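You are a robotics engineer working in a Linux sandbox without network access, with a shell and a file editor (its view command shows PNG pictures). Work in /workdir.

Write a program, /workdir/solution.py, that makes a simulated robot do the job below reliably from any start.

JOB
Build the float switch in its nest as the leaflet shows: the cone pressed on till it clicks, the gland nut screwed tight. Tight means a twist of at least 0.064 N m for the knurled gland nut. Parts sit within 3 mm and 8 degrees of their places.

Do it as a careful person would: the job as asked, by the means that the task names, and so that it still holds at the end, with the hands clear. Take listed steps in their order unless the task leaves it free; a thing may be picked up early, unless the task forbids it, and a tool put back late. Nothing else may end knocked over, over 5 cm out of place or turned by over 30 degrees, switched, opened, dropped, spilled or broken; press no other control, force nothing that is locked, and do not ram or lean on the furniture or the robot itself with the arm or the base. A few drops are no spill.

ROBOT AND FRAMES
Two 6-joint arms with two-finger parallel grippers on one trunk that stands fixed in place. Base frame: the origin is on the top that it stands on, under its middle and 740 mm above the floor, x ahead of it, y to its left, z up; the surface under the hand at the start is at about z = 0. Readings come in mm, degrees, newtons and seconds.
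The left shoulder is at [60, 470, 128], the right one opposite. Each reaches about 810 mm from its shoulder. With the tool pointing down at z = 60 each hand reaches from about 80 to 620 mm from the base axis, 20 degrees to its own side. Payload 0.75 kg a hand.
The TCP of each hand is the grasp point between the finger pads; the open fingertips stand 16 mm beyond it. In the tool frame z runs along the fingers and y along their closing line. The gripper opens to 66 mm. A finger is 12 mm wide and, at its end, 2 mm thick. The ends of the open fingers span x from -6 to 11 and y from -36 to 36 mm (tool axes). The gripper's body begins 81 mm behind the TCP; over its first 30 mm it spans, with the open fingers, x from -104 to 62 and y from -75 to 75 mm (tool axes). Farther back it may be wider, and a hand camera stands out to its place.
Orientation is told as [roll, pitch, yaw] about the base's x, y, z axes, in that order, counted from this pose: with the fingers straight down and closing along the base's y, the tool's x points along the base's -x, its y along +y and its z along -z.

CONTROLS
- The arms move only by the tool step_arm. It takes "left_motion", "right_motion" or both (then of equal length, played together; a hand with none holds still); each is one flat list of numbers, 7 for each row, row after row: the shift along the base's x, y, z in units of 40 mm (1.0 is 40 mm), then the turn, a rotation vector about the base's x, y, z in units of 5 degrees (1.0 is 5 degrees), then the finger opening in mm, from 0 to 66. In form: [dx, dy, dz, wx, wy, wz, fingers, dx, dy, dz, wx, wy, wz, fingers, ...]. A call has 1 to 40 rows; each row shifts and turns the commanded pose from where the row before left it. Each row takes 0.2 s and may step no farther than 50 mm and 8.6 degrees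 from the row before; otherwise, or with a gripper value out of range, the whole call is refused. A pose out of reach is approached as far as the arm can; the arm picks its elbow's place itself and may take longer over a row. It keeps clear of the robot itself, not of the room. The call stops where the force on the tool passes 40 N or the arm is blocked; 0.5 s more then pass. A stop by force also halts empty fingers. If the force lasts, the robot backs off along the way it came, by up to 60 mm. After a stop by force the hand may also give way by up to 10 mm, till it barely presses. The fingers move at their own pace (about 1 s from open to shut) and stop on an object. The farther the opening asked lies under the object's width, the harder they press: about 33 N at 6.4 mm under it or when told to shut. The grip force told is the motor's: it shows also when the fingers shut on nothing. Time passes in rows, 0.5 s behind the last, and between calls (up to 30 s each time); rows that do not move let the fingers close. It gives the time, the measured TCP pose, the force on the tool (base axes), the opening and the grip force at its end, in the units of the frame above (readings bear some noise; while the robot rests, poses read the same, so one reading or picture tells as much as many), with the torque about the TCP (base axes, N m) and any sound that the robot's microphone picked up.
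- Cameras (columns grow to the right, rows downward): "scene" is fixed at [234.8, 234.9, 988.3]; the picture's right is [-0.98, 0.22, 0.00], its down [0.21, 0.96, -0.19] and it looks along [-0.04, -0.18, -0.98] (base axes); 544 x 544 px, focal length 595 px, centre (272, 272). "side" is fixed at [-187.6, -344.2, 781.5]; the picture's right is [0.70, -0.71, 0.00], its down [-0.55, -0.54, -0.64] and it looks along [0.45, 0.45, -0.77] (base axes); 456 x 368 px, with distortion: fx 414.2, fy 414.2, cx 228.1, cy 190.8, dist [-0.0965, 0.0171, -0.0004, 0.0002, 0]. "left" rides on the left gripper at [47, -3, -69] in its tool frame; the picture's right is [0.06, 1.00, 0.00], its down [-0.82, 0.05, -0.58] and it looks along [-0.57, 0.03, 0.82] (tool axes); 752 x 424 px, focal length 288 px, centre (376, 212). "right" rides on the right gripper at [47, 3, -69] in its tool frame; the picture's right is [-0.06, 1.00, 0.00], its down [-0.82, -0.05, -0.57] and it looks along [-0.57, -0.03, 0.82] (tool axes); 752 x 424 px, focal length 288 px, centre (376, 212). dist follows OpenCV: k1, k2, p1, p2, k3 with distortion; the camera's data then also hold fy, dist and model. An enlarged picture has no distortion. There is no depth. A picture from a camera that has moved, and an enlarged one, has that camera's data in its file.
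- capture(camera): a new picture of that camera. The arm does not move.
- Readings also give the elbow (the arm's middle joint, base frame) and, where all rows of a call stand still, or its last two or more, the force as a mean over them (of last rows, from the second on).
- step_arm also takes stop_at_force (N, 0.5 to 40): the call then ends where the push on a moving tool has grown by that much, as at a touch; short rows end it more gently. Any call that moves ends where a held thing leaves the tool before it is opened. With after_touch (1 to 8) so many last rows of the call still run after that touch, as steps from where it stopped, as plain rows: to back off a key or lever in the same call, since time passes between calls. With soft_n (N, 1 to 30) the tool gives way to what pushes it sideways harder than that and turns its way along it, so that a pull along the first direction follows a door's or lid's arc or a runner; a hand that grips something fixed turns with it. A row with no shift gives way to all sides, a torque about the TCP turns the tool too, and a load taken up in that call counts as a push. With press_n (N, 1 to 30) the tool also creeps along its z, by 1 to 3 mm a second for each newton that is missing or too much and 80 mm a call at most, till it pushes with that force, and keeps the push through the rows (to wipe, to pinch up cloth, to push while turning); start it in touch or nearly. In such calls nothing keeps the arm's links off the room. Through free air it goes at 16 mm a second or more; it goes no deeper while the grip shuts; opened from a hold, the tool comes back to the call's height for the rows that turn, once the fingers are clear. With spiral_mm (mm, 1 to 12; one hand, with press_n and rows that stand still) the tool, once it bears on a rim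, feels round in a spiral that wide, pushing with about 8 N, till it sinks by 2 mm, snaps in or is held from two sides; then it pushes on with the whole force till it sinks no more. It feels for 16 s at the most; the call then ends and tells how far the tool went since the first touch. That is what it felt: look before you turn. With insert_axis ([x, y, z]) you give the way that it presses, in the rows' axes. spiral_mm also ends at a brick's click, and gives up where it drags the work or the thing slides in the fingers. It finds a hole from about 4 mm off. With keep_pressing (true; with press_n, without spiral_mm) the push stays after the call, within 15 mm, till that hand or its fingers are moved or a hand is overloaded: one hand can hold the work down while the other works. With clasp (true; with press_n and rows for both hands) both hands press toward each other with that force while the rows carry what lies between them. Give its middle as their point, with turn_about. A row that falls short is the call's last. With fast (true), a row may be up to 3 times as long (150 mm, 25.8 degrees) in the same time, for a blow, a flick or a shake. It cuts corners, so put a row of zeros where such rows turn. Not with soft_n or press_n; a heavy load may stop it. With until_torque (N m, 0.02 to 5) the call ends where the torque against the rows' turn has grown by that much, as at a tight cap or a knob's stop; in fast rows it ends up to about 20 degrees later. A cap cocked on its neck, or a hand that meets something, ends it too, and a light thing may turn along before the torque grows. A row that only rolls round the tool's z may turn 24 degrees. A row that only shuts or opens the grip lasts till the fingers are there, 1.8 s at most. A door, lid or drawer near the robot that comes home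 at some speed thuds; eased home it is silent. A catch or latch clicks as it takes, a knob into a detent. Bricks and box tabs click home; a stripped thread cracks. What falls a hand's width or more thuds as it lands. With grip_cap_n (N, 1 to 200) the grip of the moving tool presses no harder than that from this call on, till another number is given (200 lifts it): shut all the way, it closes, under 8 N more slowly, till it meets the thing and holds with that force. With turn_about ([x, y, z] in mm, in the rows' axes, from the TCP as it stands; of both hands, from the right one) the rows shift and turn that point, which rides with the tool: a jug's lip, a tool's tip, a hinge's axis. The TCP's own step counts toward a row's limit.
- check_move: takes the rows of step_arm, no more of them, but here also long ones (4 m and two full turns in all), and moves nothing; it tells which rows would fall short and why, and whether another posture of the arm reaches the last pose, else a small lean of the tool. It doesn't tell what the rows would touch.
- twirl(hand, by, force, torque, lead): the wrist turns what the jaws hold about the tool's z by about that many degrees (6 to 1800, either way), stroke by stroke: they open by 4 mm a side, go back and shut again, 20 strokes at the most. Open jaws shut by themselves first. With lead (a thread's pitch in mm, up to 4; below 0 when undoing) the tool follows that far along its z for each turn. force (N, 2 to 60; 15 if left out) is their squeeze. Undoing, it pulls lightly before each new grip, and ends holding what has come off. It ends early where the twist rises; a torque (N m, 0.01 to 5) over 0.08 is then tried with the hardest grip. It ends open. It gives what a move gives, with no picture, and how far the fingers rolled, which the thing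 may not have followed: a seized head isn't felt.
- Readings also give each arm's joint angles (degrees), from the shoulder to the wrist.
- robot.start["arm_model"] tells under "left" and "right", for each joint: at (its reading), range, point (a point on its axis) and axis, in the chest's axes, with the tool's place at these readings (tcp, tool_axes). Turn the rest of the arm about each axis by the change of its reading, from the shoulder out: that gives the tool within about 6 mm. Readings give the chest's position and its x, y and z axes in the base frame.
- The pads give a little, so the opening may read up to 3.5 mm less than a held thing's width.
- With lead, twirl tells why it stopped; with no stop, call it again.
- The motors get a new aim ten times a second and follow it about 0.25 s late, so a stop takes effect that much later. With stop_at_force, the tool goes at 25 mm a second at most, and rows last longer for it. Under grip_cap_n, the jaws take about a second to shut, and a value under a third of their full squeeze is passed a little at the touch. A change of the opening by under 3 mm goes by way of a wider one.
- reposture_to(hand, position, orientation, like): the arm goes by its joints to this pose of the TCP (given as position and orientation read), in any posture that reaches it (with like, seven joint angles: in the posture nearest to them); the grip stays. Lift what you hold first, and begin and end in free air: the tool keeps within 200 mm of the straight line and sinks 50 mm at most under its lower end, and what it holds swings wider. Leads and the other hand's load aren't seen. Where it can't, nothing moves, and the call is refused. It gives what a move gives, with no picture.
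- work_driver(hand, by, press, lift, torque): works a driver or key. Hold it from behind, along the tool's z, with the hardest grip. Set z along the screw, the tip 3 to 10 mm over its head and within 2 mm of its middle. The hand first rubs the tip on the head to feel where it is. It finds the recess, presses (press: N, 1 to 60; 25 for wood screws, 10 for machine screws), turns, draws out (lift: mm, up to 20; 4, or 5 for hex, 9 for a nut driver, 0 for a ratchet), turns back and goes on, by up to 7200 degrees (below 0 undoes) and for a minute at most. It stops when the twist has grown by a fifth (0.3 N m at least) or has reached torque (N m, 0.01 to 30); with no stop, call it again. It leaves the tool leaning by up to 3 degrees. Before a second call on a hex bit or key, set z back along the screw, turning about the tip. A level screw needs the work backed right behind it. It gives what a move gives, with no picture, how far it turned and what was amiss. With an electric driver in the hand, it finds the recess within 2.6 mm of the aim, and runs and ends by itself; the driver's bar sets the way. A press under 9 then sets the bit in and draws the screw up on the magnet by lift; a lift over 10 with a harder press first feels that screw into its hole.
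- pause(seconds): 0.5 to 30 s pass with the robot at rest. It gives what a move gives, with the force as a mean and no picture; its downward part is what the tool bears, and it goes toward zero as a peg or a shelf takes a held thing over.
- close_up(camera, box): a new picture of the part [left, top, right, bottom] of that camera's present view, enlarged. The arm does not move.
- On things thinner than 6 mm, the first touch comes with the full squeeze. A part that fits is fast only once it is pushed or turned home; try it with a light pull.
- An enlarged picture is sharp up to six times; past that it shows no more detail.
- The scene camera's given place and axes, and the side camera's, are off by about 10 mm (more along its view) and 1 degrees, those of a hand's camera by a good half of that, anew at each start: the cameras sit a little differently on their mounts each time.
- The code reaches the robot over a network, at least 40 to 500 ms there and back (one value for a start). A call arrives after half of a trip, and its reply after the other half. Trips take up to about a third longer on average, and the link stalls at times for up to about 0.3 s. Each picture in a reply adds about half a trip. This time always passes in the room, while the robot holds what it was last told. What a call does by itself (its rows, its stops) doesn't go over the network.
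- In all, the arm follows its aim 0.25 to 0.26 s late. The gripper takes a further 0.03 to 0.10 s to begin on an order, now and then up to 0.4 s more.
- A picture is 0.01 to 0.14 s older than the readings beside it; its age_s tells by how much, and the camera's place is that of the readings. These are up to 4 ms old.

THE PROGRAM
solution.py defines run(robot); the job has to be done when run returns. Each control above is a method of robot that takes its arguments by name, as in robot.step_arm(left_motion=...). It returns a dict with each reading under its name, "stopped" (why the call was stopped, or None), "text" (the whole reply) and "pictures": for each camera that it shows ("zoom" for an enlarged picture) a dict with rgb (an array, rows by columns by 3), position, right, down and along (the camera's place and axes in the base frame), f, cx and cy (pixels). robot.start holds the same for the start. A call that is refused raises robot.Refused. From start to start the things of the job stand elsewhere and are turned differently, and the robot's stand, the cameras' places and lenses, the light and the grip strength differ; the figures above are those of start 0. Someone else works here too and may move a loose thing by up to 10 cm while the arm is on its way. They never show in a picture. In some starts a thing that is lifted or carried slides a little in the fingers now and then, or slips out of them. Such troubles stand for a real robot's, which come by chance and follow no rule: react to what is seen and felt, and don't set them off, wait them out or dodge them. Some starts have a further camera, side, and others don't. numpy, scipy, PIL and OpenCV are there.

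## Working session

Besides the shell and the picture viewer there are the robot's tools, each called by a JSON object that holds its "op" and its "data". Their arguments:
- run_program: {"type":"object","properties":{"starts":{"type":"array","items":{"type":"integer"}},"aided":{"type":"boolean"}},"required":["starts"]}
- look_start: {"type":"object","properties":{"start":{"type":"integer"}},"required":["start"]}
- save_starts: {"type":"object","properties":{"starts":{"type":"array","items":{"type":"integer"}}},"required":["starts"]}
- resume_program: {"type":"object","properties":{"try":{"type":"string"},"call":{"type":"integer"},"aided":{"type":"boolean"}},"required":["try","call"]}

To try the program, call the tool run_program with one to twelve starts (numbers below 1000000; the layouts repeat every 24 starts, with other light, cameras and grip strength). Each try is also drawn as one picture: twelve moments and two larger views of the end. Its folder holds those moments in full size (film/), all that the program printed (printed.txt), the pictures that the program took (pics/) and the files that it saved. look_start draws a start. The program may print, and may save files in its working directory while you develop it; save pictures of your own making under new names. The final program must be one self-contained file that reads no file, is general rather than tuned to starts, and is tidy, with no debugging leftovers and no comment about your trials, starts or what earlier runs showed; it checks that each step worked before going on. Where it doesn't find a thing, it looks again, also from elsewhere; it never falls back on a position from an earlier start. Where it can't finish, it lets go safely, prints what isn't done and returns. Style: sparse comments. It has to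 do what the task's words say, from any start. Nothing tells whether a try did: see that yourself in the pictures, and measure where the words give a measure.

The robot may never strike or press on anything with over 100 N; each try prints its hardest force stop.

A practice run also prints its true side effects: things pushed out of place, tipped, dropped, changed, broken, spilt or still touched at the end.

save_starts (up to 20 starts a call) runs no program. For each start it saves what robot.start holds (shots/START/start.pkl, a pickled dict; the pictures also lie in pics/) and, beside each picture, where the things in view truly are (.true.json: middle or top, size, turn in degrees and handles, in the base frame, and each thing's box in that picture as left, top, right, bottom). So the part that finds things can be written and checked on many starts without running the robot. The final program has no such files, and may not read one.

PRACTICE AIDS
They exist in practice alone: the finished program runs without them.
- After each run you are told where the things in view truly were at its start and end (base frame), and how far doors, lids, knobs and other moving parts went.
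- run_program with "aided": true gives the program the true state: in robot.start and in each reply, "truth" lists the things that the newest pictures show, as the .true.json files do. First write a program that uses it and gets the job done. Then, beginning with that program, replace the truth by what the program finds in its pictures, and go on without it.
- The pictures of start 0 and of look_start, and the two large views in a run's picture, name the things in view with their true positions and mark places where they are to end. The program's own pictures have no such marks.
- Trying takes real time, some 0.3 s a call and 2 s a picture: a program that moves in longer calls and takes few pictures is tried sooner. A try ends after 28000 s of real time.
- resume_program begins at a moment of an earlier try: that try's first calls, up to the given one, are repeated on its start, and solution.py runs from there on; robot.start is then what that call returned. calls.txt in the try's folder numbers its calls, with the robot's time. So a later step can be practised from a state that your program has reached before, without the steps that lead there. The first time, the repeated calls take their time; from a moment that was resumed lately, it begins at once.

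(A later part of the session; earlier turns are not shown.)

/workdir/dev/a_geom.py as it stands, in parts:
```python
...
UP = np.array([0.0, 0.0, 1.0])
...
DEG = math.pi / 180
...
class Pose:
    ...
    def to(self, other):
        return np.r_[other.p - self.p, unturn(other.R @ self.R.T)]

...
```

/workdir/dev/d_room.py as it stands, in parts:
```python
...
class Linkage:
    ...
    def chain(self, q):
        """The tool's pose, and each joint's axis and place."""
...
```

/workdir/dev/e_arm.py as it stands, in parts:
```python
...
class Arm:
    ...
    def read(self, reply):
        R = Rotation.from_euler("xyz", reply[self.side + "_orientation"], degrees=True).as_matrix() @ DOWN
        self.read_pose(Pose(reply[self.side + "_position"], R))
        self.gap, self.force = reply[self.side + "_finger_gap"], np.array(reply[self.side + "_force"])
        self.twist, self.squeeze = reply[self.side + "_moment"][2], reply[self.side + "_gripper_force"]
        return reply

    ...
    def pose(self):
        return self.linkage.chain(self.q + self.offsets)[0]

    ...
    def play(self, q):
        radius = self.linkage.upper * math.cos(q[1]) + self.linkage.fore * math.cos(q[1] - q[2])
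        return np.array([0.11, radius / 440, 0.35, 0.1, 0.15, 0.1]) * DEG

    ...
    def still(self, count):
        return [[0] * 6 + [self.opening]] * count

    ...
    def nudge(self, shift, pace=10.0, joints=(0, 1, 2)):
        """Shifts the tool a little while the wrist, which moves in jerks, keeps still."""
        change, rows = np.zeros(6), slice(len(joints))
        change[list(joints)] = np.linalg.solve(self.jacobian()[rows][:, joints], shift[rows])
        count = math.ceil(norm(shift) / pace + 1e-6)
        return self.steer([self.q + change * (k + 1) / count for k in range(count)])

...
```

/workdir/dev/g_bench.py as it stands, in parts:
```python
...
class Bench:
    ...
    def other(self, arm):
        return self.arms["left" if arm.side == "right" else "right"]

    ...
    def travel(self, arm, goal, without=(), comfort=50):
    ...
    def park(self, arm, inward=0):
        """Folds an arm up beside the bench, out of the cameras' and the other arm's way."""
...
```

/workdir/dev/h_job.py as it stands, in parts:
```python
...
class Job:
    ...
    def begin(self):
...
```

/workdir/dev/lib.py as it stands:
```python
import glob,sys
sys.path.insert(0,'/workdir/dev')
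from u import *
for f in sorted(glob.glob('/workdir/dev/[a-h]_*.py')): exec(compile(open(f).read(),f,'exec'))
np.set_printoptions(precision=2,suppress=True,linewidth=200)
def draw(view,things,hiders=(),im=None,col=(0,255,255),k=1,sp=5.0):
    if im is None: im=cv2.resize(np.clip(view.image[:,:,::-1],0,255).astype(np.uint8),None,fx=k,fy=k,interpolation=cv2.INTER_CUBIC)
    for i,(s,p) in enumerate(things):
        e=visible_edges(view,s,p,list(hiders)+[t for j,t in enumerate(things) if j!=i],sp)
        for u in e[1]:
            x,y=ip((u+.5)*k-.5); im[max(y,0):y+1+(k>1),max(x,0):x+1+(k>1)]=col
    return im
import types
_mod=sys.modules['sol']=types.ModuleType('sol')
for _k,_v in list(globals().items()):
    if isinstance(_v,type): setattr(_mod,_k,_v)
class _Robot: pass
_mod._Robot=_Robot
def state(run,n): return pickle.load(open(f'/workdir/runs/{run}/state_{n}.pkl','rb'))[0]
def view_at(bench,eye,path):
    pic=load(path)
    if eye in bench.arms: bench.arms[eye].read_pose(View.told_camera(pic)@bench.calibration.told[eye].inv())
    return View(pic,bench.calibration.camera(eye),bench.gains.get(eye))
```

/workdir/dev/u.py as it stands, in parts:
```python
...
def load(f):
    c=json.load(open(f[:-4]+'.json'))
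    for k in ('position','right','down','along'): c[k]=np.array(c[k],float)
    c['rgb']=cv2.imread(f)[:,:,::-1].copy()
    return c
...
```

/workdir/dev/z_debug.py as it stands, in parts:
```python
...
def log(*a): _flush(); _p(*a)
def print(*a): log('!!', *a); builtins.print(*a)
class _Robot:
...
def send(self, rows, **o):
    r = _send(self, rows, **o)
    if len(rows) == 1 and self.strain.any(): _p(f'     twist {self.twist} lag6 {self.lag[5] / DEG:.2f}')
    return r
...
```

```bash
cd /workdir; python3 - <<'E'
import pickle,numpy as np
np.set_printoptions(precision=2,suppress=True,linewidth=220)
rows=pickle.load(open('dev/play.pkl','rb'))
for lo,hi in ((250,400),(400,480),(480,520),(520,600)):
    R=[x for x in rows if lo<=x[2]<hi and x[9]==1]
    X=np.array([[x[3][2],x[5][2],x[3][1],x[5][1],x[3][4],np.sign(x[3][2]),1] for x in R]); 
    for j in (1,2):
        y=np.array([x[4][j] for x in R])
        b=np.linalg.lstsq(X,y,rcond=None)[0]
        print(lo,hi,len(R),'joint',j,'coef want2,dsl2,want1,dsl1,want4,sign2,1',b,'sd %.2f -> %.2f'%(y.std(),(y-X@b).std()))
R=[x for x in rows if x[2]>520 and x[9]==1]
R.sort(key=lambda x:x[3][2]+x[5][2])
for x in R[::3]: print(x[0],'%.0f'%x[2],'cmd',(x[3]+x[5])[1:3],'want',x[3][1:3],'got',(x[3]+x[4])[1:3],'lag0',x[6][1:3],'lag1',x[7][1:3])
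E
```

```text
250 400 439 joint 1 coef want2,dsl2,want1,dsl1,want4,sign2,1 [ 0.18  0.03 -0.09 -0.04  0.1   0.   -0.03] sd 0.15 -> 0.14
250 400 439 joint 2 coef want2,dsl2,want1,dsl1,want4,sign2,1 [ 0.12 -0.02 -0.17 -0.    0.17  0.06  0.01] sd 0.19 -> 0.18
400 480 422 joint 1 coef want2,dsl2,want1,dsl1,want4,sign2,1 [ 0.07 -0.04 -0.04 -0.02 -0.02  0.04 -0.05] sd 0.18 -> 0.18
400 480 422 joint 2 coef want2,dsl2,want1,dsl1,want4,sign2,1 [ 0.11 -0.05 -0.1  -0.03  0.12  0.07 -0.01] sd 0.22 -> 0.21
480 520 229 joint 1 coef want2,dsl2,want1,dsl1,want4,sign2,1 [ 0.22 -0.09 -0.01  0.02  0.07  0.06 -0.05] sd 0.21 -> 0.19
480 520 229 joint 2 coef want2,dsl2,want1,dsl1,want4,sign2,1 [ 0.33 -0.09 -0.38 -0.01  0.16  0.1  -0.02] sd 0.30 -> 0.24
520 600 204 joint 1 coef want2,dsl2,want1,dsl1,want4,sign2,1 [ 0.05  0.02 -0.12  0.05  0.22  0.08  0.  ] sd 0.25 -> 0.22
520 600 204 joint 2 coef want2,dsl2,want1,dsl1,want4,sign2,1 [ 0.23  0.08 -0.39 -0.05  0.08  0.21  0.03] sd 0.59 -> 0.46
025_start11 560 cmd [-0.23 -2.29] want [-0.23 -1.59] got [-0.59 -2.34] lag0 [0.62 2.14] lag1 [0.98 2.2 ]
034_start0 528 cmd [ 0.   -1.61] want [ 0.   -0.91] got [-0.05 -0.79] lag0 [-0.43  0.92] lag1 [-0.38  0.1 ]
034_start0 532 cmd [ 2.52 -1.52] want [ 0.1  -0.82] got [-0.07 -2.  ] lag0 [0.15 0.88] lag1 [2.74 1.36]
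034_start0 542 cmd [-3.03 -1.42] want [-0.56 -0.72] got [-0.59 -0.37] lag0 [ 1.37 -0.08] lag1 [-1.07 -1.14]
034_start6 527 cmd [ 0.   -1.37] want [ 0.   -0.67] got [-0.14 -0.69] lag0 [0.44 1.45] lag1 [0.58 0.77]
034_start0 528 cmd [ 0.   -1.31] want [ 0.   -0.61] got [ 0.05 -1.1 ] lag0 [1.77 0.23] lag1 [1.72 0.02]
033_start7 571 cmd [ 0.   -1.29] want [ 0.   -0.59] got [-0.53 -1.61] lag0 [0.17 0.01] lag1 [0.7  0.32]
025_start11 558 cmd [ 0.   -1.29] want [ 0.   -0.59] got [ 0.02 -1.17] lag0 [3.26 2.32] lag1 [3.24 2.2 ]
034_start0 542 cmd [ 0.   -1.27] want [ 0.   -0.57] got [-0.02 -0.48] lag0 [-0.36  0.84] lag1 [-0.34  0.05]
025_start11 546 cmd [ 0.   -1.23] want [ 0.   -0.53] got [ 0.1  -0.14] lag0 [0.41 1.68] lag1 [0.31 0.59]
033_start7 528 cmd [ 0.   -1.18] want [ 0.   -0.48] got [ 0.01 -0.55] lag0 [ 0.34 -0.03] lag1 [ 0.32 -0.66]
034_start0 532 cmd [ 0.   -1.12] want [ 0.   -0.42] got [-0.41 -1.31] lag0 [0.23 1.64] lag1 [0.63 1.83]
034_start0 534 cmd [ 0.  -1.1] want [ 0.  -0.4] got [-0.44 -1.4 ] lag0 [-0.01  1.31] lag1 [0.43 1.61]
025_start15 553 cmd [ 0.   -1.06] want [ 0.   -0.36] got [-0.02 -0.11] lag0 [0.44 1.84] lag1 [0.46 0.89]
034_start1 568 cmd [-0.37 -1.04] want [-0.37 -0.34] got [-0.55 -0.45] lag0 [-0.38  0.7 ] lag1 [-0.21  0.11]
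034_start8 526 cmd [ 0.   -1.02] want [ 0.   -0.32] got [-0.09 -0.36] lag0 [-0.32 -0.19] lag1 [-0.24 -0.85]
034_start0 530 cmd [-2.77 -1.01] want [-0.36 -0.31] got [-0.6  -0.26] lag0 [1.88 1.01] lag1 [-0.29  0.26]
034_start0 545 cmd [ 0.   -0.98] want [ 0.   -0.28] got [-0.34 -1.44] lag0 [-0.3  0.3] lag1 [0.03 0.76]
034_start0 543 cmd [ 0.   -0.96] want [ 0.   -0.26] got [-0.18 -0.96] lag0 [-0.37  0.41] lag1 [-0.19  0.42]
025_start11 547 cmd [ 0.   -0.95] want [ 0.   -0.25] got [ 0.03 -0.33] lag0 [0.29 1.43] lag1 [0.26 0.82]
034_start8 558 cmd [ 2.71 -0.93] want [ 0.17 -0.23] got [ 0.3  -0.22] lag0 [0.22 0.31] lag1 [ 2.63 -0.39]
034_start0 528 cmd [ 0.  -0.9] want [ 0.  -0.2] got [-0.06 -0.13] lag0 [-0.63  0.11] lag1 [-0.57 -0.65]
025_start11 547 cmd [ 2.67 -0.89] want [ 0.19 -0.19] got [-0.04 -0.84] lag0 [0.31 1.07] lag1 [3.02 1.02]
034_start0 530 cmd [ 2.74 -0.88] want [ 0.34 -0.18] got [ 0.24 -1.11] lag0 [0.34 1.57] lag1 [2.84 1.8 ]
034_start1 567 cmd [ 0.   -0.84] want [ 0.   -0.14] got [-0.31 -0.36] lag0 [-0.7  -0.12] lag1 [-0.38 -0.59]
034_start1 566 cmd [ 3.16 -0.81] want [ 0.59 -0.11] got [ 0.89 -0.19] lag0 [-0.24 -0.05] lag1 [ 2.03 -0.67]
034_start0 541 cmd [ 2.73 -0.8 ] want [ 0.27 -0.1 ] got [0.61 0.02] lag0 [-0.94 -0.47] lag1 [ 1.18 -1.29]
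034_start0 531 cmd [-0.24 -0.78] want [-0.23 -0.08] got [-0.27 -0.22] lag0 [0.25 2.07] lag1 [0.28 1.52]
025_start11 545 cmd [-0.43 -0.75] want [-0.43 -0.05] got [-0.28  0.46] lag0 [0.28 1.97] lag1 [0.12 0.77]
034_start0 532 cmd [-0.2  -0.39] want [-0.2  -0.39] got [-0.32 -0.2 ] lag0 [0.67 2.15] lag1 [0.79 1.96]
025_start15 553 cmd [ 0.   -0.28] want [ 0.   -0.28] got [-0.13 -0.66] lag0 [0.46 0.89] lag1 [0.59 1.27]
025_start11 547 cmd [ 0.   -0.17] want [ 0.   -0.17] got [-0.09 -0.71] lag0 [0.31 0.59] lag1 [0.4  1.13]
034_start0 529 cmd [ 0.   -0.13] want [ 0.   -0.13] got [-0.19 -0.74] lag0 [-0.57 -0.65] lag1 [-0.38 -0.04]
034_start0 542 cmd [-0.14 -0.06] want [-0.15 -0.06] got [-0.15 -0.26] lag0 [-0.34  0.05] lag1 [-0.34  0.25]
034_start0 532 cmd [-0.27 -0.02] want [-0.27 -0.02] got [-0.45 -0.19] lag0 [-1.13 -1.04] lag1 [-0.96 -0.88]
034_start0 532 cmd [ 0.   -0.01] want [ 0.   -0.01] got [-0.02 -0.02] lag0 [1.47 3.16] lag1 [1.49 3.16]
033_start7 526 cmd [-0.18 -0.01] want [-0.18 -0.01] got [-0.02  0.42] lag0 [0.11 0.47] lag1 [-0.04  0.04]
033_start5 568 cmd [-0.31  0.01] want [-0.31  0.01] got [0.09 0.15] lag0 [0.57 1.31] lag1 [0.17 1.18]
034_start0 526 cmd [-2.74  0.04] want [-0.35  0.04] got [-0.52  0.27] lag0 [1.99 1.07] lag1 [-0.23  0.84]
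034_start6 579 cmd [-0.09  0.06] want [-0.09  0.06] got [-0.25  0.03] lag0 [-1.03 -0.89] lag1 [-0.87 -0.85]
025_start11 555 cmd [-2.58  0.09] want [-0.06  0.09] got [0.02 1.01] lag0 [2.55 0.95] lag1 [-0.06  0.03]
033_start7 527 cmd [-0.12  0.1 ] want [-0.12  0.1 ] got [-0.25  0.62] lag0 [0.2  0.49] lag1 [ 0.34 -0.03]
025_start11 546 cmd [-2.63  0.11] want [-0.14  0.11] got [-0.1   0.37] lag0 [2.94 1.95] lag1 [0.41 1.68]
034_start8 579 cmd [0.   0.18] want [0.   0.18] got [0.42 0.76] lag0 [-0.29  0.1 ] lag1 [-0.7  -0.49]
034_start0 530 cmd [0.   0.23] want [0.   0.23] got [0.11 0.21] lag0 [-0.51  1.34] lag1 [-0.62  1.36]
034_start0 531 cmd [-2.48  0.25] want [-0.06  0.25] got [0.31 1.9 ] lag0 [2.93 2.53] lag1 [0.15 0.88]
033_start5 530 cmd [-0.03  0.31] want [-0.03  0.31] got [-0.04  0.7 ] lag0 [-0.67  0.38] lag1 [-0.66 -0.01]
025_start11 558 cmd [0.   0.74] want [0.   0.74] got [0.95 2.38] lag0 [4.21 3.95] lag1 [3.26 2.32]
034_start8 580 cmd [0.   0.79] want [0.   0.09] got [0.23 0.9 ] lag0 [0.33 0.04] lag1 [ 0.1  -0.07]
034_start8 580 cmd [0.   0.84] want [0.   0.14] got [0.48 0.91] lag0 [0.2  0.17] lag1 [-0.29  0.1 ]
025_start11 543 cmd [-2.9   0.86] want [-0.42  0.16] got [0.06 0.95] lag0 [2.79 1.23] lag1 [-0.17  1.13]
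034_start8 579 cmd [-2.85  0.91] want [-0.21  0.21] got [-0.15  0.75] lag0 [ 2.33 -0.23] lag1 [-0.36 -0.07]
034_start0 531 cmd [0.   0.92] want [0.   0.22] got [-0.02  0.65] lag0 [0.28 1.52] lag1 [0.3  1.78]
034_start0 530 cmd [0.   0.94] want [0.   0.24] got [0.07 0.79] lag0 [0.4  1.42] lag1 [0.34 1.57]
025_start11 558 cmd [-2.67  0.96] want [-0.13  0.26] got [0.17 1.21] lag0 [3.61 2.27] lag1 [0.77 2.03]
034_start0 532 cmd [-2.76  0.98] want [-0.36  0.28] got [-0.67  0.11] lag0 [3.59 3.25] lag1 [1.5  4.12]
034_start0 540 cmd [2.85 1.  ] want [0.39 0.3 ] got [0.92 0.97] lag0 [-0.56 -0.12] lag1 [ 1.37 -0.08]
034_start0 526 cmd [-2.5   1.04] want [-0.11  0.34] got [-0.16  0.4 ] lag0 [2.   0.37] lag1 [-0.34  1.02]
025_start11 555 cmd [-0.07  1.07] want [-0.07  0.37] got [-0.08  0.75] lag0 [0.1  0.37] lag1 [0.11 0.69]
033_start7 570 cmd [-0.07  1.12] want [-0.06  0.42] got [0.28 1.58] lag0 [0.83 0.65] lag1 [0.49 0.19]
034_start0 532 cmd [0.   1.16] want [0.   0.46] got [0.07 1.46] lag0 [0.63 1.83] lag1 [0.56 1.54]
034_start0 528 cmd [-0.08  1.22] want [-0.08  0.52] got [-0.17  0.46] lag0 [-0.73 -0.64] lag1 [-0.63  0.11]
034_start0 530 cmd [0.   1.23] want [0.   0.53] got [0.25 0.77] lag0 [-0.23  0.67] lag1 [-0.49  1.13]
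034_start0 528 cmd [-2.47  1.26] want [-0.07  0.56] got [0.09 1.26] lag0 [3.27 2.57] lag1 [0.71 2.57]
025_start11 559 cmd [2.66 1.3 ] want [0.11 0.6 ] got [0.89 2.27] lag0 [1.51 3.28] lag1 [3.28 2.31]
034_start0 525 cmd [2.62 1.38] want [0.23 0.68] got [0.49 0.87] lag0 [-0.1   0.71] lag1 [2.04 1.22]
034_start0 528 cmd [2.63 1.54] want [0.22 0.84] got [0.78 1.65] lag0 [-0.16  0.5 ] lag1 [1.69 0.38]
025_start11 558 cmd [-2.74  1.87] want [-0.2   1.17] got [0.03 2.76] lag0 [3.39 3.03] lag1 [0.62 2.14]
```

```bash
cd /workdir; cat dev/build.py; cat > dev/n8.py <<'E'
def run(robot):
    r = _Robot(robot)
    job = Job(r); job.begin(); bench = job.bench
    arm = bench.arms['left']; bench.park(bench.other(arm))
    def show(tag):
        log(tag, 'q', arm.q[:5] / DEG, 'lag', arm.lag / DEG, 'p', arm.told.p)
    for radius, z, roll in ((530, 150, 0), (560, 120, 120), (530, 160, -100), (480, 150, 0), (575, 130, 0)):
        goal = arm.linkage.pose(np.array([-50 * DEG, radius, z, roll * DEG, 0]))
        bench.travel(arm, goal); show('arrived')
        for k in range(3):
            arm.send(arm.still(2)); show('   still')
        for d in ((3, 0), (-3, 0), (0, 4), (0, -4), (0, -15)):
            out = np.array([math.cos(-50 * DEG), math.sin(-50 * DEG), 0]); p0 = arm.pose.p
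            arm.nudge(out * d[0] + UP * d[1]); show(f'nudge {d} got {(arm.pose.p - p0) @ out:.1f} {(arm.pose.p - p0)[2]:.1f}')
            for k in range(2):
                arm.send(arm.still(2)); show(f'   still got {(arm.pose.p - p0) @ out:.1f} {(arm.pose.p - p0)[2]:.1f}')
E
python3 dev/build.py z_debug.py n8.py
```

```text
import glob,sys
extra=[a for a in sys.argv[1:] if a.endswith('.py')]
parts=sorted(glob.glob('/workdir/dev/[a-h]_*.py'))+['/workdir/dev/'+a for a in extra]
text='\n\n\n'.join(open(p).read().strip('\n') for p in parts)+'\n'
rest=[a for a in sys.argv[1:] if not a.endswith('.py')]
if rest: text=text.replace('RESUME = None', f"RESUME = '/workdir/runs/{rest[0]}/state_{rest[1]}.pkl'")
open('/workdir/solution.py','w').write(text)
```

{"op": "run_program", "data": {"starts": [0]}}

```text
start 0: the program ran to its end; ended at 131 s after 111 calls; force stops 0; side effects: none; picture: runs/035_start0/film.png
truly, at the start (base frame, mm): float cup middle [230.0, -70.0, 25.0], turned -125.0 degrees; ball guide middle [137.0, 66.0, 25.0], turned 42.0 degrees; steel ball middle [304.0, -17.0, 10.0], turned 100.0 degrees; microswitch carrier middle [237.0, -256.0, 13.0], turned -131.0 degrees; float gasket middle [90.0, 181.0, 4.0], turned -6.0 degrees; float cone middle [-107.0, 162.0, 30.0], turned 99.0 degrees; knurled gland nut middle [98.0, -134.0, 11.0], turned -139.0 degrees; ball rest middle [332.0, -191.0, 6.0], turned 135.0 degrees; leaflet middle [-70.0, -174.0, 133.0], turned 134.0 degrees
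truly, at the end (base frame, mm): float cup middle [230.0, -70.0, 25.0], turned -125.0 degrees; ball guide middle [137.0, 66.0, 25.0], turned 42.0 degrees; steel ball middle [304.0, -17.0, 10.0], turned 100.0 degrees; microswitch carrier middle [237.0, -256.0, 13.0], turned -131.0 degrees; float gasket middle [90.0, 181.0, 4.0], turned -6.0 degrees; float cone middle [-107.0, 162.0, 30.0], turned 99.0 degrees; knurled gland nut middle [98.0, -134.0, 11.0], turned -139.0 degrees; ball rest middle [332.0, -191.0, 6.0], turned 135.0 degrees
```

```bash
cd /workdir; sed -n '/^arrived/,$p' runs/035_start0/log.txt | grep -v "^travel" | cut -c1-170 | head -100
```

```text
arrived q [-50.    40.51  38.64  -0.1   92.87] lag [-0.44 -0.27 -0.15  0.57 -0.54 -0.27] p [399.6  64.7 136.8]
   still q [-50.    40.47  38.55  -0.1   92.92] lag [-0.44 -0.23 -0.05  0.57 -0.59 -0.37] p [399.7  64.6 136.9]
   still q [-50.01  40.44  38.49  -0.1   92.96] lag [-0.44 -0.2   0.01  0.57 -0.63 -0.36] p [399.7  64.5 137. ]
   still q [-50.02  40.42  38.44  -0.1   92.97] lag [-0.43 -0.18  0.05  0.57 -0.65 -0.35] p [399.7  64.4 137. ]
nudge (3, 0) got 2.1 -0.2 q [-50.14  40.01  37.75   0.    93.06] lag [-0.3  -0.27 -0.14  0.47 -0.73 -0.24] p [400.4  62.3 136.8]
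   still got 2.2 -0.1 q [-50.15  39.96  37.64   0.    93.12] lag [-0.29 -0.23 -0.03  0.47 -0.79 -0.22] p [400.4  62.1 136.9]
   still got 2.3 -0.1 q [-50.16  39.94  37.6    0.    93.13] lag [-0.28 -0.2   0.01  0.47 -0.81 -0.21] p [400.4  62.  136.9]
nudge (-3, 0) got -3.1 0.2 q [-50.21  40.46  38.49   0.1   93.16] lag [-0.23  2.2   0.71  0.38 -0.84 -0.17] p [398.3  64.3 137.1]
   still got -3.2 0.3 q [-50.22  40.47  38.51   0.1   93.17] lag [-0.22  2.18  0.7   0.38 -0.84 -0.16] p [398.2  64.3 137.2]
   still got -3.2 0.5 q [-50.23  40.49  38.5    0.1   93.19] lag [-0.22  2.17  0.7   0.38 -0.86 -0.15] p [398.1  64.3 137.4]
nudge (0, 4) got 1.1 4.8 q [-50.24  40.84  38.2    0.1   93.14] lag [-0.2   2.23  0.28  0.38 -0.82 -0.14] p [398.7  63.4 142.2]
   still got 1.4 5.4 q [-50.25  40.85  38.1    0.1   93.15] lag [-0.19  2.22  0.38  0.38 -0.83 -0.13] p [398.8  63.1 142.8]
   still got 1.2 6.0 q [-50.24  41.    38.24   0.1   93.06] lag [-0.2   2.08  0.24  0.38 -0.73 -0.14] p [398.8  63.3 143.4]
nudge (0, -4) got -2.5 -5.9 q [-50.17  40.78  39.    -0.1   93.08] lag [-0.27 -0.54  0.22  0.57 -0.76 -0.19] p [397.1  65.2 137.5]
   still got -2.6 -6.3 q [-50.17  40.81  39.12  -0.1   92.99] lag [-0.28 -0.56  0.09  0.57 -0.66 -0.2 ] p [397.1  65.3 137.1]
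   still got -2.6 -6.5 q [-50.2   40.7   38.97  -0.1   93.13] lag [-0.25 -0.45  0.25  0.58 -0.8  -0.17] p [396.9  65.1 136.9]
nudge (0, -15) got -1.5 -15.9 q [-50.18  39.46  39.83  -0.1   92.72] lag [-0.27 -0.81 -0.54  0.57 -0.39 -0.2 ] p [396.1  66.4 121. ]
   still got -1.6 -16.2 q [-50.17  39.48  39.93  -0.1   92.65] lag [-0.28 -0.83 -0.64  0.57 -0.32 -0.2 ] p [396.1  66.5 120.7]
   still got -1.6 -16.4 q [-50.17  39.48  39.97  -0.1   92.61] lag [-0.28 -0.83 -0.68  0.57 -0.28 -0.2 ] p [396.1  66.5 120.5]
arrived q [-50.46  30.47  23.11   1.09  97.3 ] lag [ 0.18 -0.25  0.18 -0.52 -1.14  0.01] p [420.2  39.6 121.9]
   still q [-50.47  30.4   22.97   1.09  97.37] lag [ 0.19 -0.17  0.32 -0.52 -1.21  0.02] p [420.2  39.4 121.9]
   still q [-50.48  30.36  22.91   1.09  97.4 ] lag [ 0.2  -0.14  0.38 -0.52 -1.23 -0.07] p [420.2  39.3 121.9]
   still q [-50.48  30.33  22.84   1.09  97.43] lag [ 0.21 -0.1   0.45 -0.52 -1.27 -0.07] p [420.2  39.2 121.9]
nudge (3, 0) got 3.2 0.0 q [-50.52  28.85  20.03   1.14  98.67] lag [ 0.25  0.79  2.16 -0.57 -2.51 -0.06] p [422.1  36.6 121.9]
   still got 3.2 0.0 q [-50.55  29.    20.33   1.19  98.44] lag [ 0.28  0.64  1.87 -0.62 -2.28 -0.03] p [422.   36.5 121.9]
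   still got 3.3 -0.1 q [-50.56  28.97  20.28   1.19  98.45] lag [ 0.29  0.67  1.91 -0.62 -2.29 -0.03] p [422.   36.4 121.8]
nudge (-3, 0) got -2.7 -2.6 q [-50.53  29.36  21.54   1.15  98.26] lag [ 0.25  3.43  2.49 -0.57 -2.1  -0.04] p [420.4  38.6 119.2]
   still got -2.6 -1.9 q [-50.53  29.28  21.23   1.15  98.48] lag [ 0.26  3.52  2.8  -0.57 -2.32 -0.04] p [420.4  38.5 119.9]
   still got -2.6 -1.4 q [-50.55  29.39  21.36   1.2   98.38] lag [ 0.27  3.4   2.67 -0.62 -2.22 -0.03] p [420.4  38.5 120.4]
nudge (0, 4) got -0.4 6.8 q [-50.57  30.05  21.29   1.28  98.58] lag [ 0.29  3.16  2.76 -0.71 -2.41 -0.03] p [420.2  38.9 127.2]
   still got -0.5 7.0 q [-50.58  30.07  21.28   1.28  98.6 ] lag [ 0.3   3.15  2.77 -0.71 -2.44 -0.03] p [420.1  38.9 127.4]
   still got -0.5 7.2 q [-50.58  30.05  21.22   1.28  98.65] lag [ 0.3   3.16  2.84 -0.71 -2.49 -0.03] p [420.1  38.9 127.6]
nudge (0, -4) got -1.9 -4.2 q [-50.57  30.27  22.44   1.29  98.23] lag [ 0.29 -0.02  1.61 -0.71 -2.07 -0.02] p [419.   40.4 123.4]
   still got -1.9 -4.6 q [-50.59  30.09  22.19   1.32  98.44] lag [ 0.31  0.15  1.86 -0.75 -2.28 -0.  ] p [418.9  40.4 123. ]
   still got -1.9 -5.2 q [-50.58  30.1   22.32   1.32  98.32] lag [ 0.3   0.14  1.73 -0.75 -2.16 -0.01] p [419.   40.4 122.4]
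nudge (0, -15) got 1.2 -13.1 q [-50.59  28.74  22.26   1.12  97.94] lag [ 0.31 -0.06  1.03 -0.55 -1.78 -0.05] p [419.2  39.  109.3]
   still got 1.2 -14.2 q [-50.58  28.64  22.29   1.07  97.9 ] lag [ 0.3   0.03  1.   -0.5  -1.74 -0.04] p [419.1  38.9 108.2]
   still got 1.3 -14.3 q [-50.57  28.62  22.26   1.07  97.9 ] lag [ 0.3   0.06  1.03 -0.5  -1.74 -0.05] p [419.2  38.9 108.1]
arrived q [-49.49  39.92  33.36  -1.11  97.26] lag [-0.21  3.39  3.    0.61 -2.87  0.47] p [401.4  64.5 158.9]
   still q [-49.5   39.92  33.29  -1.11  97.33] lag [-0.2   3.38  3.06  0.61 -2.94  0.48] p [401.3  64.5 159.3]
   still q [-49.49  40.02  33.42  -1.12  97.21] lag [-0.21  3.28  2.94  0.63 -2.82  0.37] p [401.3  64.5 159.6]
   still q [-49.54  40.05  33.38  -1.02  97.25] lag [-0.17  3.25  2.97  0.53 -2.86  0.41] p [401.2  64.5 160. ]
nudge (3, 0) got 3.4 -0.5 q [-49.61  39.14  31.84  -0.96  97.66] lag [-0.1   1.22  2.87  0.46 -3.28  0.28] p [403.1  61.6 159.5]
   still got 3.7 -0.6 q [-49.61  39.07  31.73  -0.96  97.7 ] lag [-0.09  1.29  2.98  0.46 -3.32  0.29] p [403.2  61.4 159.4]
   still got 3.7 -0.5 q [-49.62  39.04  31.66  -0.96  97.75] lag [-0.08  1.32  3.06  0.46 -3.36  0.3 ] p [403.2  61.3 159.5]
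nudge (-3, 0) got -5.1 2.8 q [-49.62  40.29  33.37  -1.    97.61] lag [-0.08  3.03  3.    0.51 -3.22 -0.01] p [399.8  65.1 162.3]
   still got -5.2 2.9 q [-49.66  40.36  33.47  -0.9   97.56] lag [-0.05  2.96  2.91  0.41 -3.17  0.02] p [399.7  65.2 162.4]
   still got -5.3 3.0 q [-49.67  40.38  33.48  -0.9   97.56] lag [-0.04  2.94  2.89  0.41 -3.18  0.03] p [399.6  65.2 162.5]
nudge (0, 4) got 0.9 3.8 q [-49.64  40.51  32.99  -0.89  97.68] lag [-0.06  3.19  2.61  0.4  -3.3   0.01] p [400.4  64.7 166.3]
   still got 1.4 4.7 q [-49.65  40.42  32.65  -0.81  97.81] lag [-0.05  3.28  2.95  0.32 -3.43  0.01] p [400.9  64.4 167.2]
   still got 1.5 5.2 q [-49.63  40.49  32.68  -0.83  97.75] lag [-0.07  3.21  2.91  0.33 -3.37 -0.  ] p [401.   64.4 167.7]
nudge (0, -4) got -3.1 -11.8 q [-49.64  40.44  34.87  -0.89  96.85] lag [-0.07  0.47  1.52  0.4  -2.46  0.07] p [398.8  66.6 155.9]
   still got -3.1 -12.1 q [-49.64  40.45  34.95  -0.89  96.78] lag [-0.07  0.46  1.44  0.4  -2.39  0.07] p [398.8  66.6 155.6]
   still got -3.3 -12.3 q [-49.65  40.41  34.92  -0.88  96.87] lag [-0.05  0.5   1.47  0.38 -2.48  0.09] p [398.6  66.7 155.4]
nudge (0, -15) got 0.1 -10.6 q [-49.64  39.42  35.21  -0.88  96.71] lag [-0.06 -0.02  1.42  0.38 -2.32  0.05] p [398.7  66.7 144.8]
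   still got -0.0 -11.0 q [-49.64  39.45  35.34  -0.88  96.6 ] lag [-0.07 -0.06  1.28  0.38 -2.22  0.04] p [398.7  66.8 144.4]
   still got -0.1 -11.5 q [-49.65  39.38  35.3   -0.86  96.67] lag [-0.05  0.02  1.33  0.37 -2.28  0.06] p [398.6  66.8 143.9]
arrived q [-49.84  54.58  59.26  -0.21  83.82] lag [-0.22  1.46  0.53  0.37 -1.16 -0.33] p [369.9 101.7 153.2]
   still q [-49.84  54.62  59.3   -0.21  83.82] lag [-0.22  1.42  0.49  0.37 -1.16 -0.33] p [369.8 101.8 153.3]
   still q [-49.84  54.62  59.28  -0.2   83.84] lag [-0.21  1.42  0.51  0.37 -1.17 -0.23] p [369.8 101.8 153.4]
   still q [-49.84  54.65  59.31  -0.2   83.84] lag [-0.21  1.39  0.48  0.37 -1.17 -0.23] p [369.7 101.9 153.5]
nudge (3, 0) got 4.0 -1.6 q [-49.8   53.89  58.41  -0.3   83.78] lag [-0.25 -0.48 -0.04  0.47 -1.12 -0.28] p [372.3  98.8 151.9]
   still got 4.3 -1.5 q [-49.81  53.85  58.32  -0.3   83.83] lag [-0.25 -0.44  0.06  0.47 -1.16 -0.27] p [372.4  98.6 152. ]
   still got 4.5 -1.4 q [-49.81  53.88  58.35  -0.31  83.73] lag [-0.24 -0.47  0.03  0.47 -1.06 -0.37] p [372.5  98.4 152.1]
nudge (-3, 0) got -4.1 1.1 q [-49.93  54.64  59.35  -0.3   83.69] lag [-0.12  1.4   0.44  0.47 -1.02 -0.25] p [369.1 100.9 153.2]
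   still got -4.2 1.2 q [-49.93  54.67  59.39  -0.3   83.69] lag [-0.12  1.36  0.41  0.47 -1.02 -0.25] p [369.  101.  153.3]
   still got -4.3 1.3 q [-49.94  54.69  59.39  -0.3   83.7 ] lag [-0.11  1.35  0.41  0.47 -1.03 -0.24] p [368.9 101.  153.4]
nudge (0, 4) got 0.9 3.5 q [-49.97  54.93  59.12  -0.1   83.71] lag [-0.08  1.54 -0.07  0.27 -1.05 -0.18] p [369.8 100.6 156.9]
   still got 1.0 4.0 q [-49.97  54.98  59.11  -0.1   83.67] lag [-0.08  1.49 -0.06  0.27 -1.01 -0.19] p [369.9 100.5 157.4]
   still got 1.2 4.6 q [-50.    55.03  59.08  -0.1   83.66] lag [-0.05  1.44 -0.03  0.27 -0.99 -0.15] p [369.8 100.2 158. ]
nudge (0, -4) got -1.2 -5.5 q [-49.96  54.59  59.41  -0.3   83.68] lag [-0.1  -0.72  0.39  0.47 -1.02 -0.22] p [368.8 100.9 152.5]
   still got -1.5 -6.0 q [-49.96  54.57  59.47  -0.3   83.7 ] lag [-0.09 -0.69  0.34  0.47 -1.04 -0.22] p [368.6 101.1 152. ]
   still got -1.5 -6.3 q [-49.95  54.58  59.54  -0.3   83.64] lag [-0.1  -0.7   0.26  0.47 -0.97 -0.23] p [368.6 101.2 151.7]
nudge (0, -15) got -0.1 -14.0 q [-49.91  53.01  59.71  -0.3   83.61] lag [-0.14 -0.83  0.27  0.47 -0.94 -0.27] p [368.8 101.5 137.7]
   still got -0.2 -14.3 q [-49.91  53.04  59.8   -0.3   83.54] lag [-0.14 -0.85  0.18  0.47 -0.87 -0.27] p [368.7 101.6 137.4]
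   still got -0.5 -14.5 q [-49.95  53.01  59.8   -0.3   83.61] lag [-0.1  -0.83  0.18  0.47 -0.95 -0.23] p [368.3 101.6 137.2]
arrived q [-49.93  22.17   6.75   0.2  105.82] lag [ 0.05 -3.36 -6.23  0.46  2.34  0.34] p [428.   33.5 123.5]
   still q [-49.93  22.21   6.78   0.2  105.83] lag [ 0.05 -3.39 -6.26  0.46  2.33  0.34] p [428.   33.6 123.7]
   still q [-49.92  22.11   6.58   0.2  105.93] lag [ 0.04 -3.29 -6.06  0.46  2.23  0.33] p [428.1  33.6 123.7]
   still q [-49.91  22.12   6.62   0.21 105.91] lag [ 0.02 -3.31 -6.1   0.46  2.25  0.31] p [428.2  33.7 123.7]
nudge (3, 0) got 2.7 -0.4 q [-49.87  20.46   3.38   0.21 106.98] lag [-0.01 -1.45 -2.44  0.45  0.23  0.36] p [430.2  31.9 123.3]
   still got 2.7 -0.6 q [-49.86  20.45   3.4    0.21 106.95] lag [-0.02 -1.44 -2.46  0.45  0.26  0.35] p [430.3  31.9 123.1]
   still got 2.7 -0.7 q [-49.86  20.54   3.6    0.21 106.84] lag [-0.02 -1.53 -2.66  0.45  0.37  0.36] p [430.3  31.9 123. ]
nudge (-3, 0) got -3.6 2.4 q [-49.79  22.21   6.45   0.21 106.26] lag [-0.09  0.19 -3.25  0.45  0.95 -0.01] p [428.5  35.1 125.4]
   still got -3.5 2.4 q [-49.79  22.11   6.25   0.21 106.36] lag [-0.1   0.29 -3.04  0.45  0.85 -0.02] p [428.6  35.1 125.4]
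   still got -3.6 2.6 q [-49.78  22.67   7.32   0.21 105.75] lag [-0.1  -0.27 -4.11  0.45  1.46 -0.02] p [428.6  35.2 125.6]
nudge (0, 4) got 0.5 19.0 q [-49.75  22.19   2.56   0.21 108.22] lag [-0.13  0.61  0.65  0.45 -1.02  0.03] p [429.2  35.  144.6]
   still got 0.6 19.2 q [-49.74  22.87   3.89   0.21 107.48] lag [-0.14 -0.07 -0.67  0.45 -0.27  0.03] p [429.3  35.  144.8]
   still got 0.7 19.3 q [-49.73  22.59   3.31   0.21 107.78] lag [-0.15  0.21 -0.09  0.45 -0.57  0.02] p [429.4  35.  144.9]
nudge (0, -4) got -1.1 -29.9 q [-49.75  21.26   6.64   0.2  106.22] lag [-0.14 -1.42 -3.36  0.46  0.99  0.04] p [428.6  35.7 115. ]
   still got -1.0 -30.8 q [-49.72  21.     6.3    0.2  106.4 ] lag [-0.16 -1.15 -3.02  0.46  0.81  0.02] p [428.8  35.8 114.1]
   still got -1.0 -31.0 q [-49.72  21.08   6.51   0.2  106.28] lag [-0.16 -1.24 -3.23  0.46  0.93  0.02] p [428.8  35.8 113.9]
nudge (0, -15) got 2.8 -7.4 q [-49.75  18.44   2.71   0.31 107.53] lag [-0.13 -0.23 -0.32  0.35 -0.33  0.01] p [430.7  33.7 106.5]
   still got 2.7 -6.9 q [-49.76  18.4    2.52   0.31 107.68] lag [-0.12 -0.18 -0.12  0.35 -0.47  0.02] p [430.5  33.7 107. ]
   still got 2.7 -6.9 q [-49.76  18.4    2.52   0.31 107.68] lag [-0.12 -0.18 -0.12  0.35 -0.47  0.02] p [430.5  33.7 107. ]
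```

```bash
cd /workdir; python3 - <<'E'
exec(open('/workdir/dev/lib.py').read())
import pickle
np.set_printoptions(precision=2,suppress=True,linewidth=220)
S=pickle.load(open('/workdir/runs/034_start0/steps.pkl','rb'))
job=state('034_start0',35); arm=job.bench.arms['left']; L=arm.linkage
def show(i,at):
    side,n,q0,sl0,lag0,goal,q1,sl1,lag1,tw=S[i]
    P0,G,P1=(L.chain(q+arm.offsets)[0] for q in (q0,goal,q1))
    print(i,side,n,'want',G(at)-P0(at),'got',P1(at)-P0(at),'tilt want %.2f got %.2f'%((P0.to(G)[3])/DEG,P0.to(P1)[3]/DEG),'at',P1(at),'lag',lag1[[1,2,4]]/DEG)
for i in range(13,23): show(i,(2.5,0.14,54))
k=[i for i,s in enumerate(S) if s[0]=='left' and s[1]>10 and abs(s[6][0]/DEG+82.3)<0.6 and abs(s[6][5]/DEG+104)<6]
print(k)
for i in range(k[-2] if len(k)>1 else k[0],0): pass
for j in k:
    print()
    for i in range(j,j+9): show(i,(2.2,0,17.2))
E
```

```text
13 left 18 want [-105.24   13.07   14.94] got [-105.76   16.12   15.55] tilt want 0.00 got -0.24 at [126.05 -53.86  41.12] lag [ 2.09  0.88 -1.81]
14 left 1 want [ 1.61 -4.02  4.37] got [ 1.38 -5.61  6.45] tilt want -0.82 got -1.14 at [127.63 -59.33  47.03] lag [ 1.89  0.11 -1.47]
15 left 1 want [ 0.12  2.34 -7.23] got [ 0.13  2.42 -8.67] tilt want 1.50 got 1.49 at [127.76 -56.91  38.37] lag [-0.51 -0.15 -0.88]
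16 left 2 want [ -0.01  -0.08 -15.76] got [ -0.61   3.16 -17.13] tilt want 0.01 got 0.36 at [127.15 -53.75  21.23] lag [-0.88 -0.38 -0.97]
17 left 1 want [ 0.69 -3.92  3.9 ] got [ 2.34 -5.32  4.79] tilt want -0.75 got -0.93 at [129.5  -59.06  26.03] lag [-0.73 -0.64 -1.07]
18 left 1 want [-1.81  2.65 -3.42] got [-2.39  2.85 -4.01] tilt want 0.59 got 0.72 at [127.1  -56.22  22.02] lag [-0.63  0.11 -1.16]
19 left 1 want [ 0.68 -0.96  1.02] got [ 1.4 -0.1  0.1] tilt want -0.20 got -0.00 at [128.51 -56.31  22.12] lag [-0.57 -0.65 -1.23]
20 left 1 want [-0.74 -0.8   0.69] got [-1.41 -3.9   2.09] tilt want -0.13 got -0.57 at [127.1  -60.21  24.21] lag [-0.38 -0.04 -1.2 ]
21 left 1 want [ 0.59  3.71 -1.61] got [-0.31  5.77 -1.48] tilt want 0.51 got 0.78 at [126.78 -54.43  22.73] lag [ 1.77  0.23 -1.29]
22 left 1 want [ 1.05 -3.12  3.18] got [ 1.89 -5.72  6.2 ] tilt want -0.61 got -1.15 at [128.68 -60.15  28.93] lag [ 1.72  0.02 -1.27]
[154]

154 left 17 want [  37.12 -236.22   80.56] got [  42.57 -240.58   66.5 ] tilt want -0.40 got 0.10 at [131.77 -62.57  90.37] lag [ 0.21  0.97 -1.2 ]
155 left 2 want [-4.59  5.38 13.63] got [-6.    4.34 15.45] tilt want -0.19 got -0.06 at [126.31 -58.   105.6 ] lag [ 2.93  2.53 -1.86]
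156 left 1 want [ 1.39  1.15 -1.82] got [ 1.45  5.73 -6.98] tilt want 0.30 got 1.16 at [127.76 -52.27  98.62] lag [ 0.15  0.88 -1.4 ]
157 left 1 want [-0.04 -4.69  5.15] got [-1.31 -8.51  9.77] tilt want -1.28 got -2.10 at [126.44 -60.78 108.39] lag [ 2.74  1.36 -1.92]
158 left 1 want [ 1.27  3.82 -4.62] got [ 0.96  2.9  -3.  ] tilt want 0.82 got 0.53 at [127.4  -57.87 105.39] lag [ 2.66  2.23 -1.88]
159 left 1 want [ 0.3   1.   -1.62] got [ 1.08  2.55 -4.51] tilt want 0.28 got 0.66 at [128.48 -55.32 100.88] lag [ 0.23  1.64 -1.65]
160 left 1 want [-0.76 -1.76  2.18] got [-1.31 -3.36  3.08] tilt want -0.42 got -0.45 at [127.17 -58.68 103.96] lag [ 0.63  1.83 -2.12]
161 left 1 want [ 0.52  1.87 -2.4 ] got [ 1.04  4.41 -6.97] tilt want 0.46 got 0.99 at [128.21 -54.27  97.  ] lag [ 0.56  1.54 -1.74]
162 left 8 want [-0.04  0.3  46.5 ] got [ 1.66 -1.02 50.63] tilt want -0.00 got -0.50 at [129.87 -55.29 147.63] lag [ 0.62  1.74 -1.78]
```

```bash
cd /workdir; for s in 0 1 3 9; do echo "== $s"; grep "turn_nut" runs/034_start$s/log.txt | sed 's/turn_nut//; s/(left, //; s/(right, //; s/#.*//' | awk '{printf "%s%s%s ", $7, ($5=="True"?"*":""), ($3=="0.22,"?"w":"")}'; echo; grep "^roll(0.11" runs/034_start$s/log.txt | awk '{printf "%s ", $(NF-4)}'; echo; grep "carrier sup" runs/034_start$s/log.txt | tail -1; grep "nest sup" runs/034_start$s/log.txt | tail -1; grep -c leant runs/034_start$s/log.txt; done; grep turn_nut runs/034_start1/log.txt | tail -12
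```

```text
== 0
turned turned turned turned turned turned turned 2141 2148 2153 2159 2165 2171 2177 
0.14 0.1 0.15 0.11 0.17 0.2 0.16 
   [56] carrier sup 0.85 n 190 loc 0.00 at [124.16 -57.83  55.08] tilt [0.19 0.07] yaw 144
   [75] nest sup 0.70 n 181 loc 0.00 at [125.31 -57.04  -1.02] tilt [ 0.   -0.08] yaw 135
0
== 1
turned turned turned turned turned turned turned turned turned turned turned 2140 2146 2152 2157 2163 2169 2171* 2176 
0.02 0.07 0.11 0.15 0.16 0.1 -0.04 0.04 
   [44] carrier sup 0.86 n 189 loc 0.00 at [100.42 -30.85  55.14] tilt [-0.12  0.72] yaw 98
   [61] nest sup 0.84 n 162 loc 0.00 at [ 99.31 -29.16   0.03] tilt [-0.09 -0.05] yaw 90
0
== 3
turned turned turned turned turned turned turned 2141 2147 2153 2159 2165 2170* 2172* 
0.06 0.14 0.11 0.11 0.15 -0.08 -0.06 
   [46] carrier sup 0.89 n 214 loc 0.00 at [155.73  17.36  54.63] tilt [-0.05  0.12] yaw 55
   [59] nest sup 0.77 n 181 loc 0.00 at [158.85  13.99  -0.46] tilt [-0.03 -0.06] yaw 45
0
== 9
turned turned turned turned turned turned turned 2142 2149 2155 2161 2167 2173 
0.06 0.08 0.15 0.14 0.15 0.14 
   [42] carrier sup 0.86 n 195 loc 0.00 at [198.58 200.92  55.25] tilt [-0.33 -0.54] yaw 56
   [55] nest sup 0.76 n 166 loc 0.00 at [197.27 200.04  -0.29] tilt [0.07 0.09] yaw 45
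0
turn_nut(right, 11.64, 0.37, 0.07, 0.28) -> False turned 1678 #319(+2) t569
turn_nut(right, 7.98, 0.37, 0.07, 0.28) -> False turned 1887 #328(+2) t587
turn_nut(right, 4.32, 0.37, 0.07, 0.28) -> False turned 2097 #340(+2) t609
turn_nut(right, 0.66, 0.37, 0.07, 0.28) -> False turned 2135 #349(+2) t625
turn_nut(right, 0.11, 0.06, 0.11) -> False turned 2140 #358(+2) t639
turn_nut(right, 0.11, 0.06, 0.11) -> False turned 2146 #360(+2) t642
turn_nut(right, 0.11, 0.06, 0.11) -> False turned 2152 #362(+2) t645
turn_nut(right, 0.11, 0.06, 0.11) -> False turned 2157 #364(+2) t648
turn_nut(right, 0.11, 0.06, 0.11) -> False turned 2163 #366(+2) t652
turn_nut(right, 0.11, 0.06, 0.11) -> False turned 2169 #368(+2) t655
turn_nut(right, 0.11, 0.06, 0.11) -> True turned 2171 #370(+2) t657
turn_nut(right, 0.11, 0.06, 0.11) -> False turned 2176 #372(+2) t661
```

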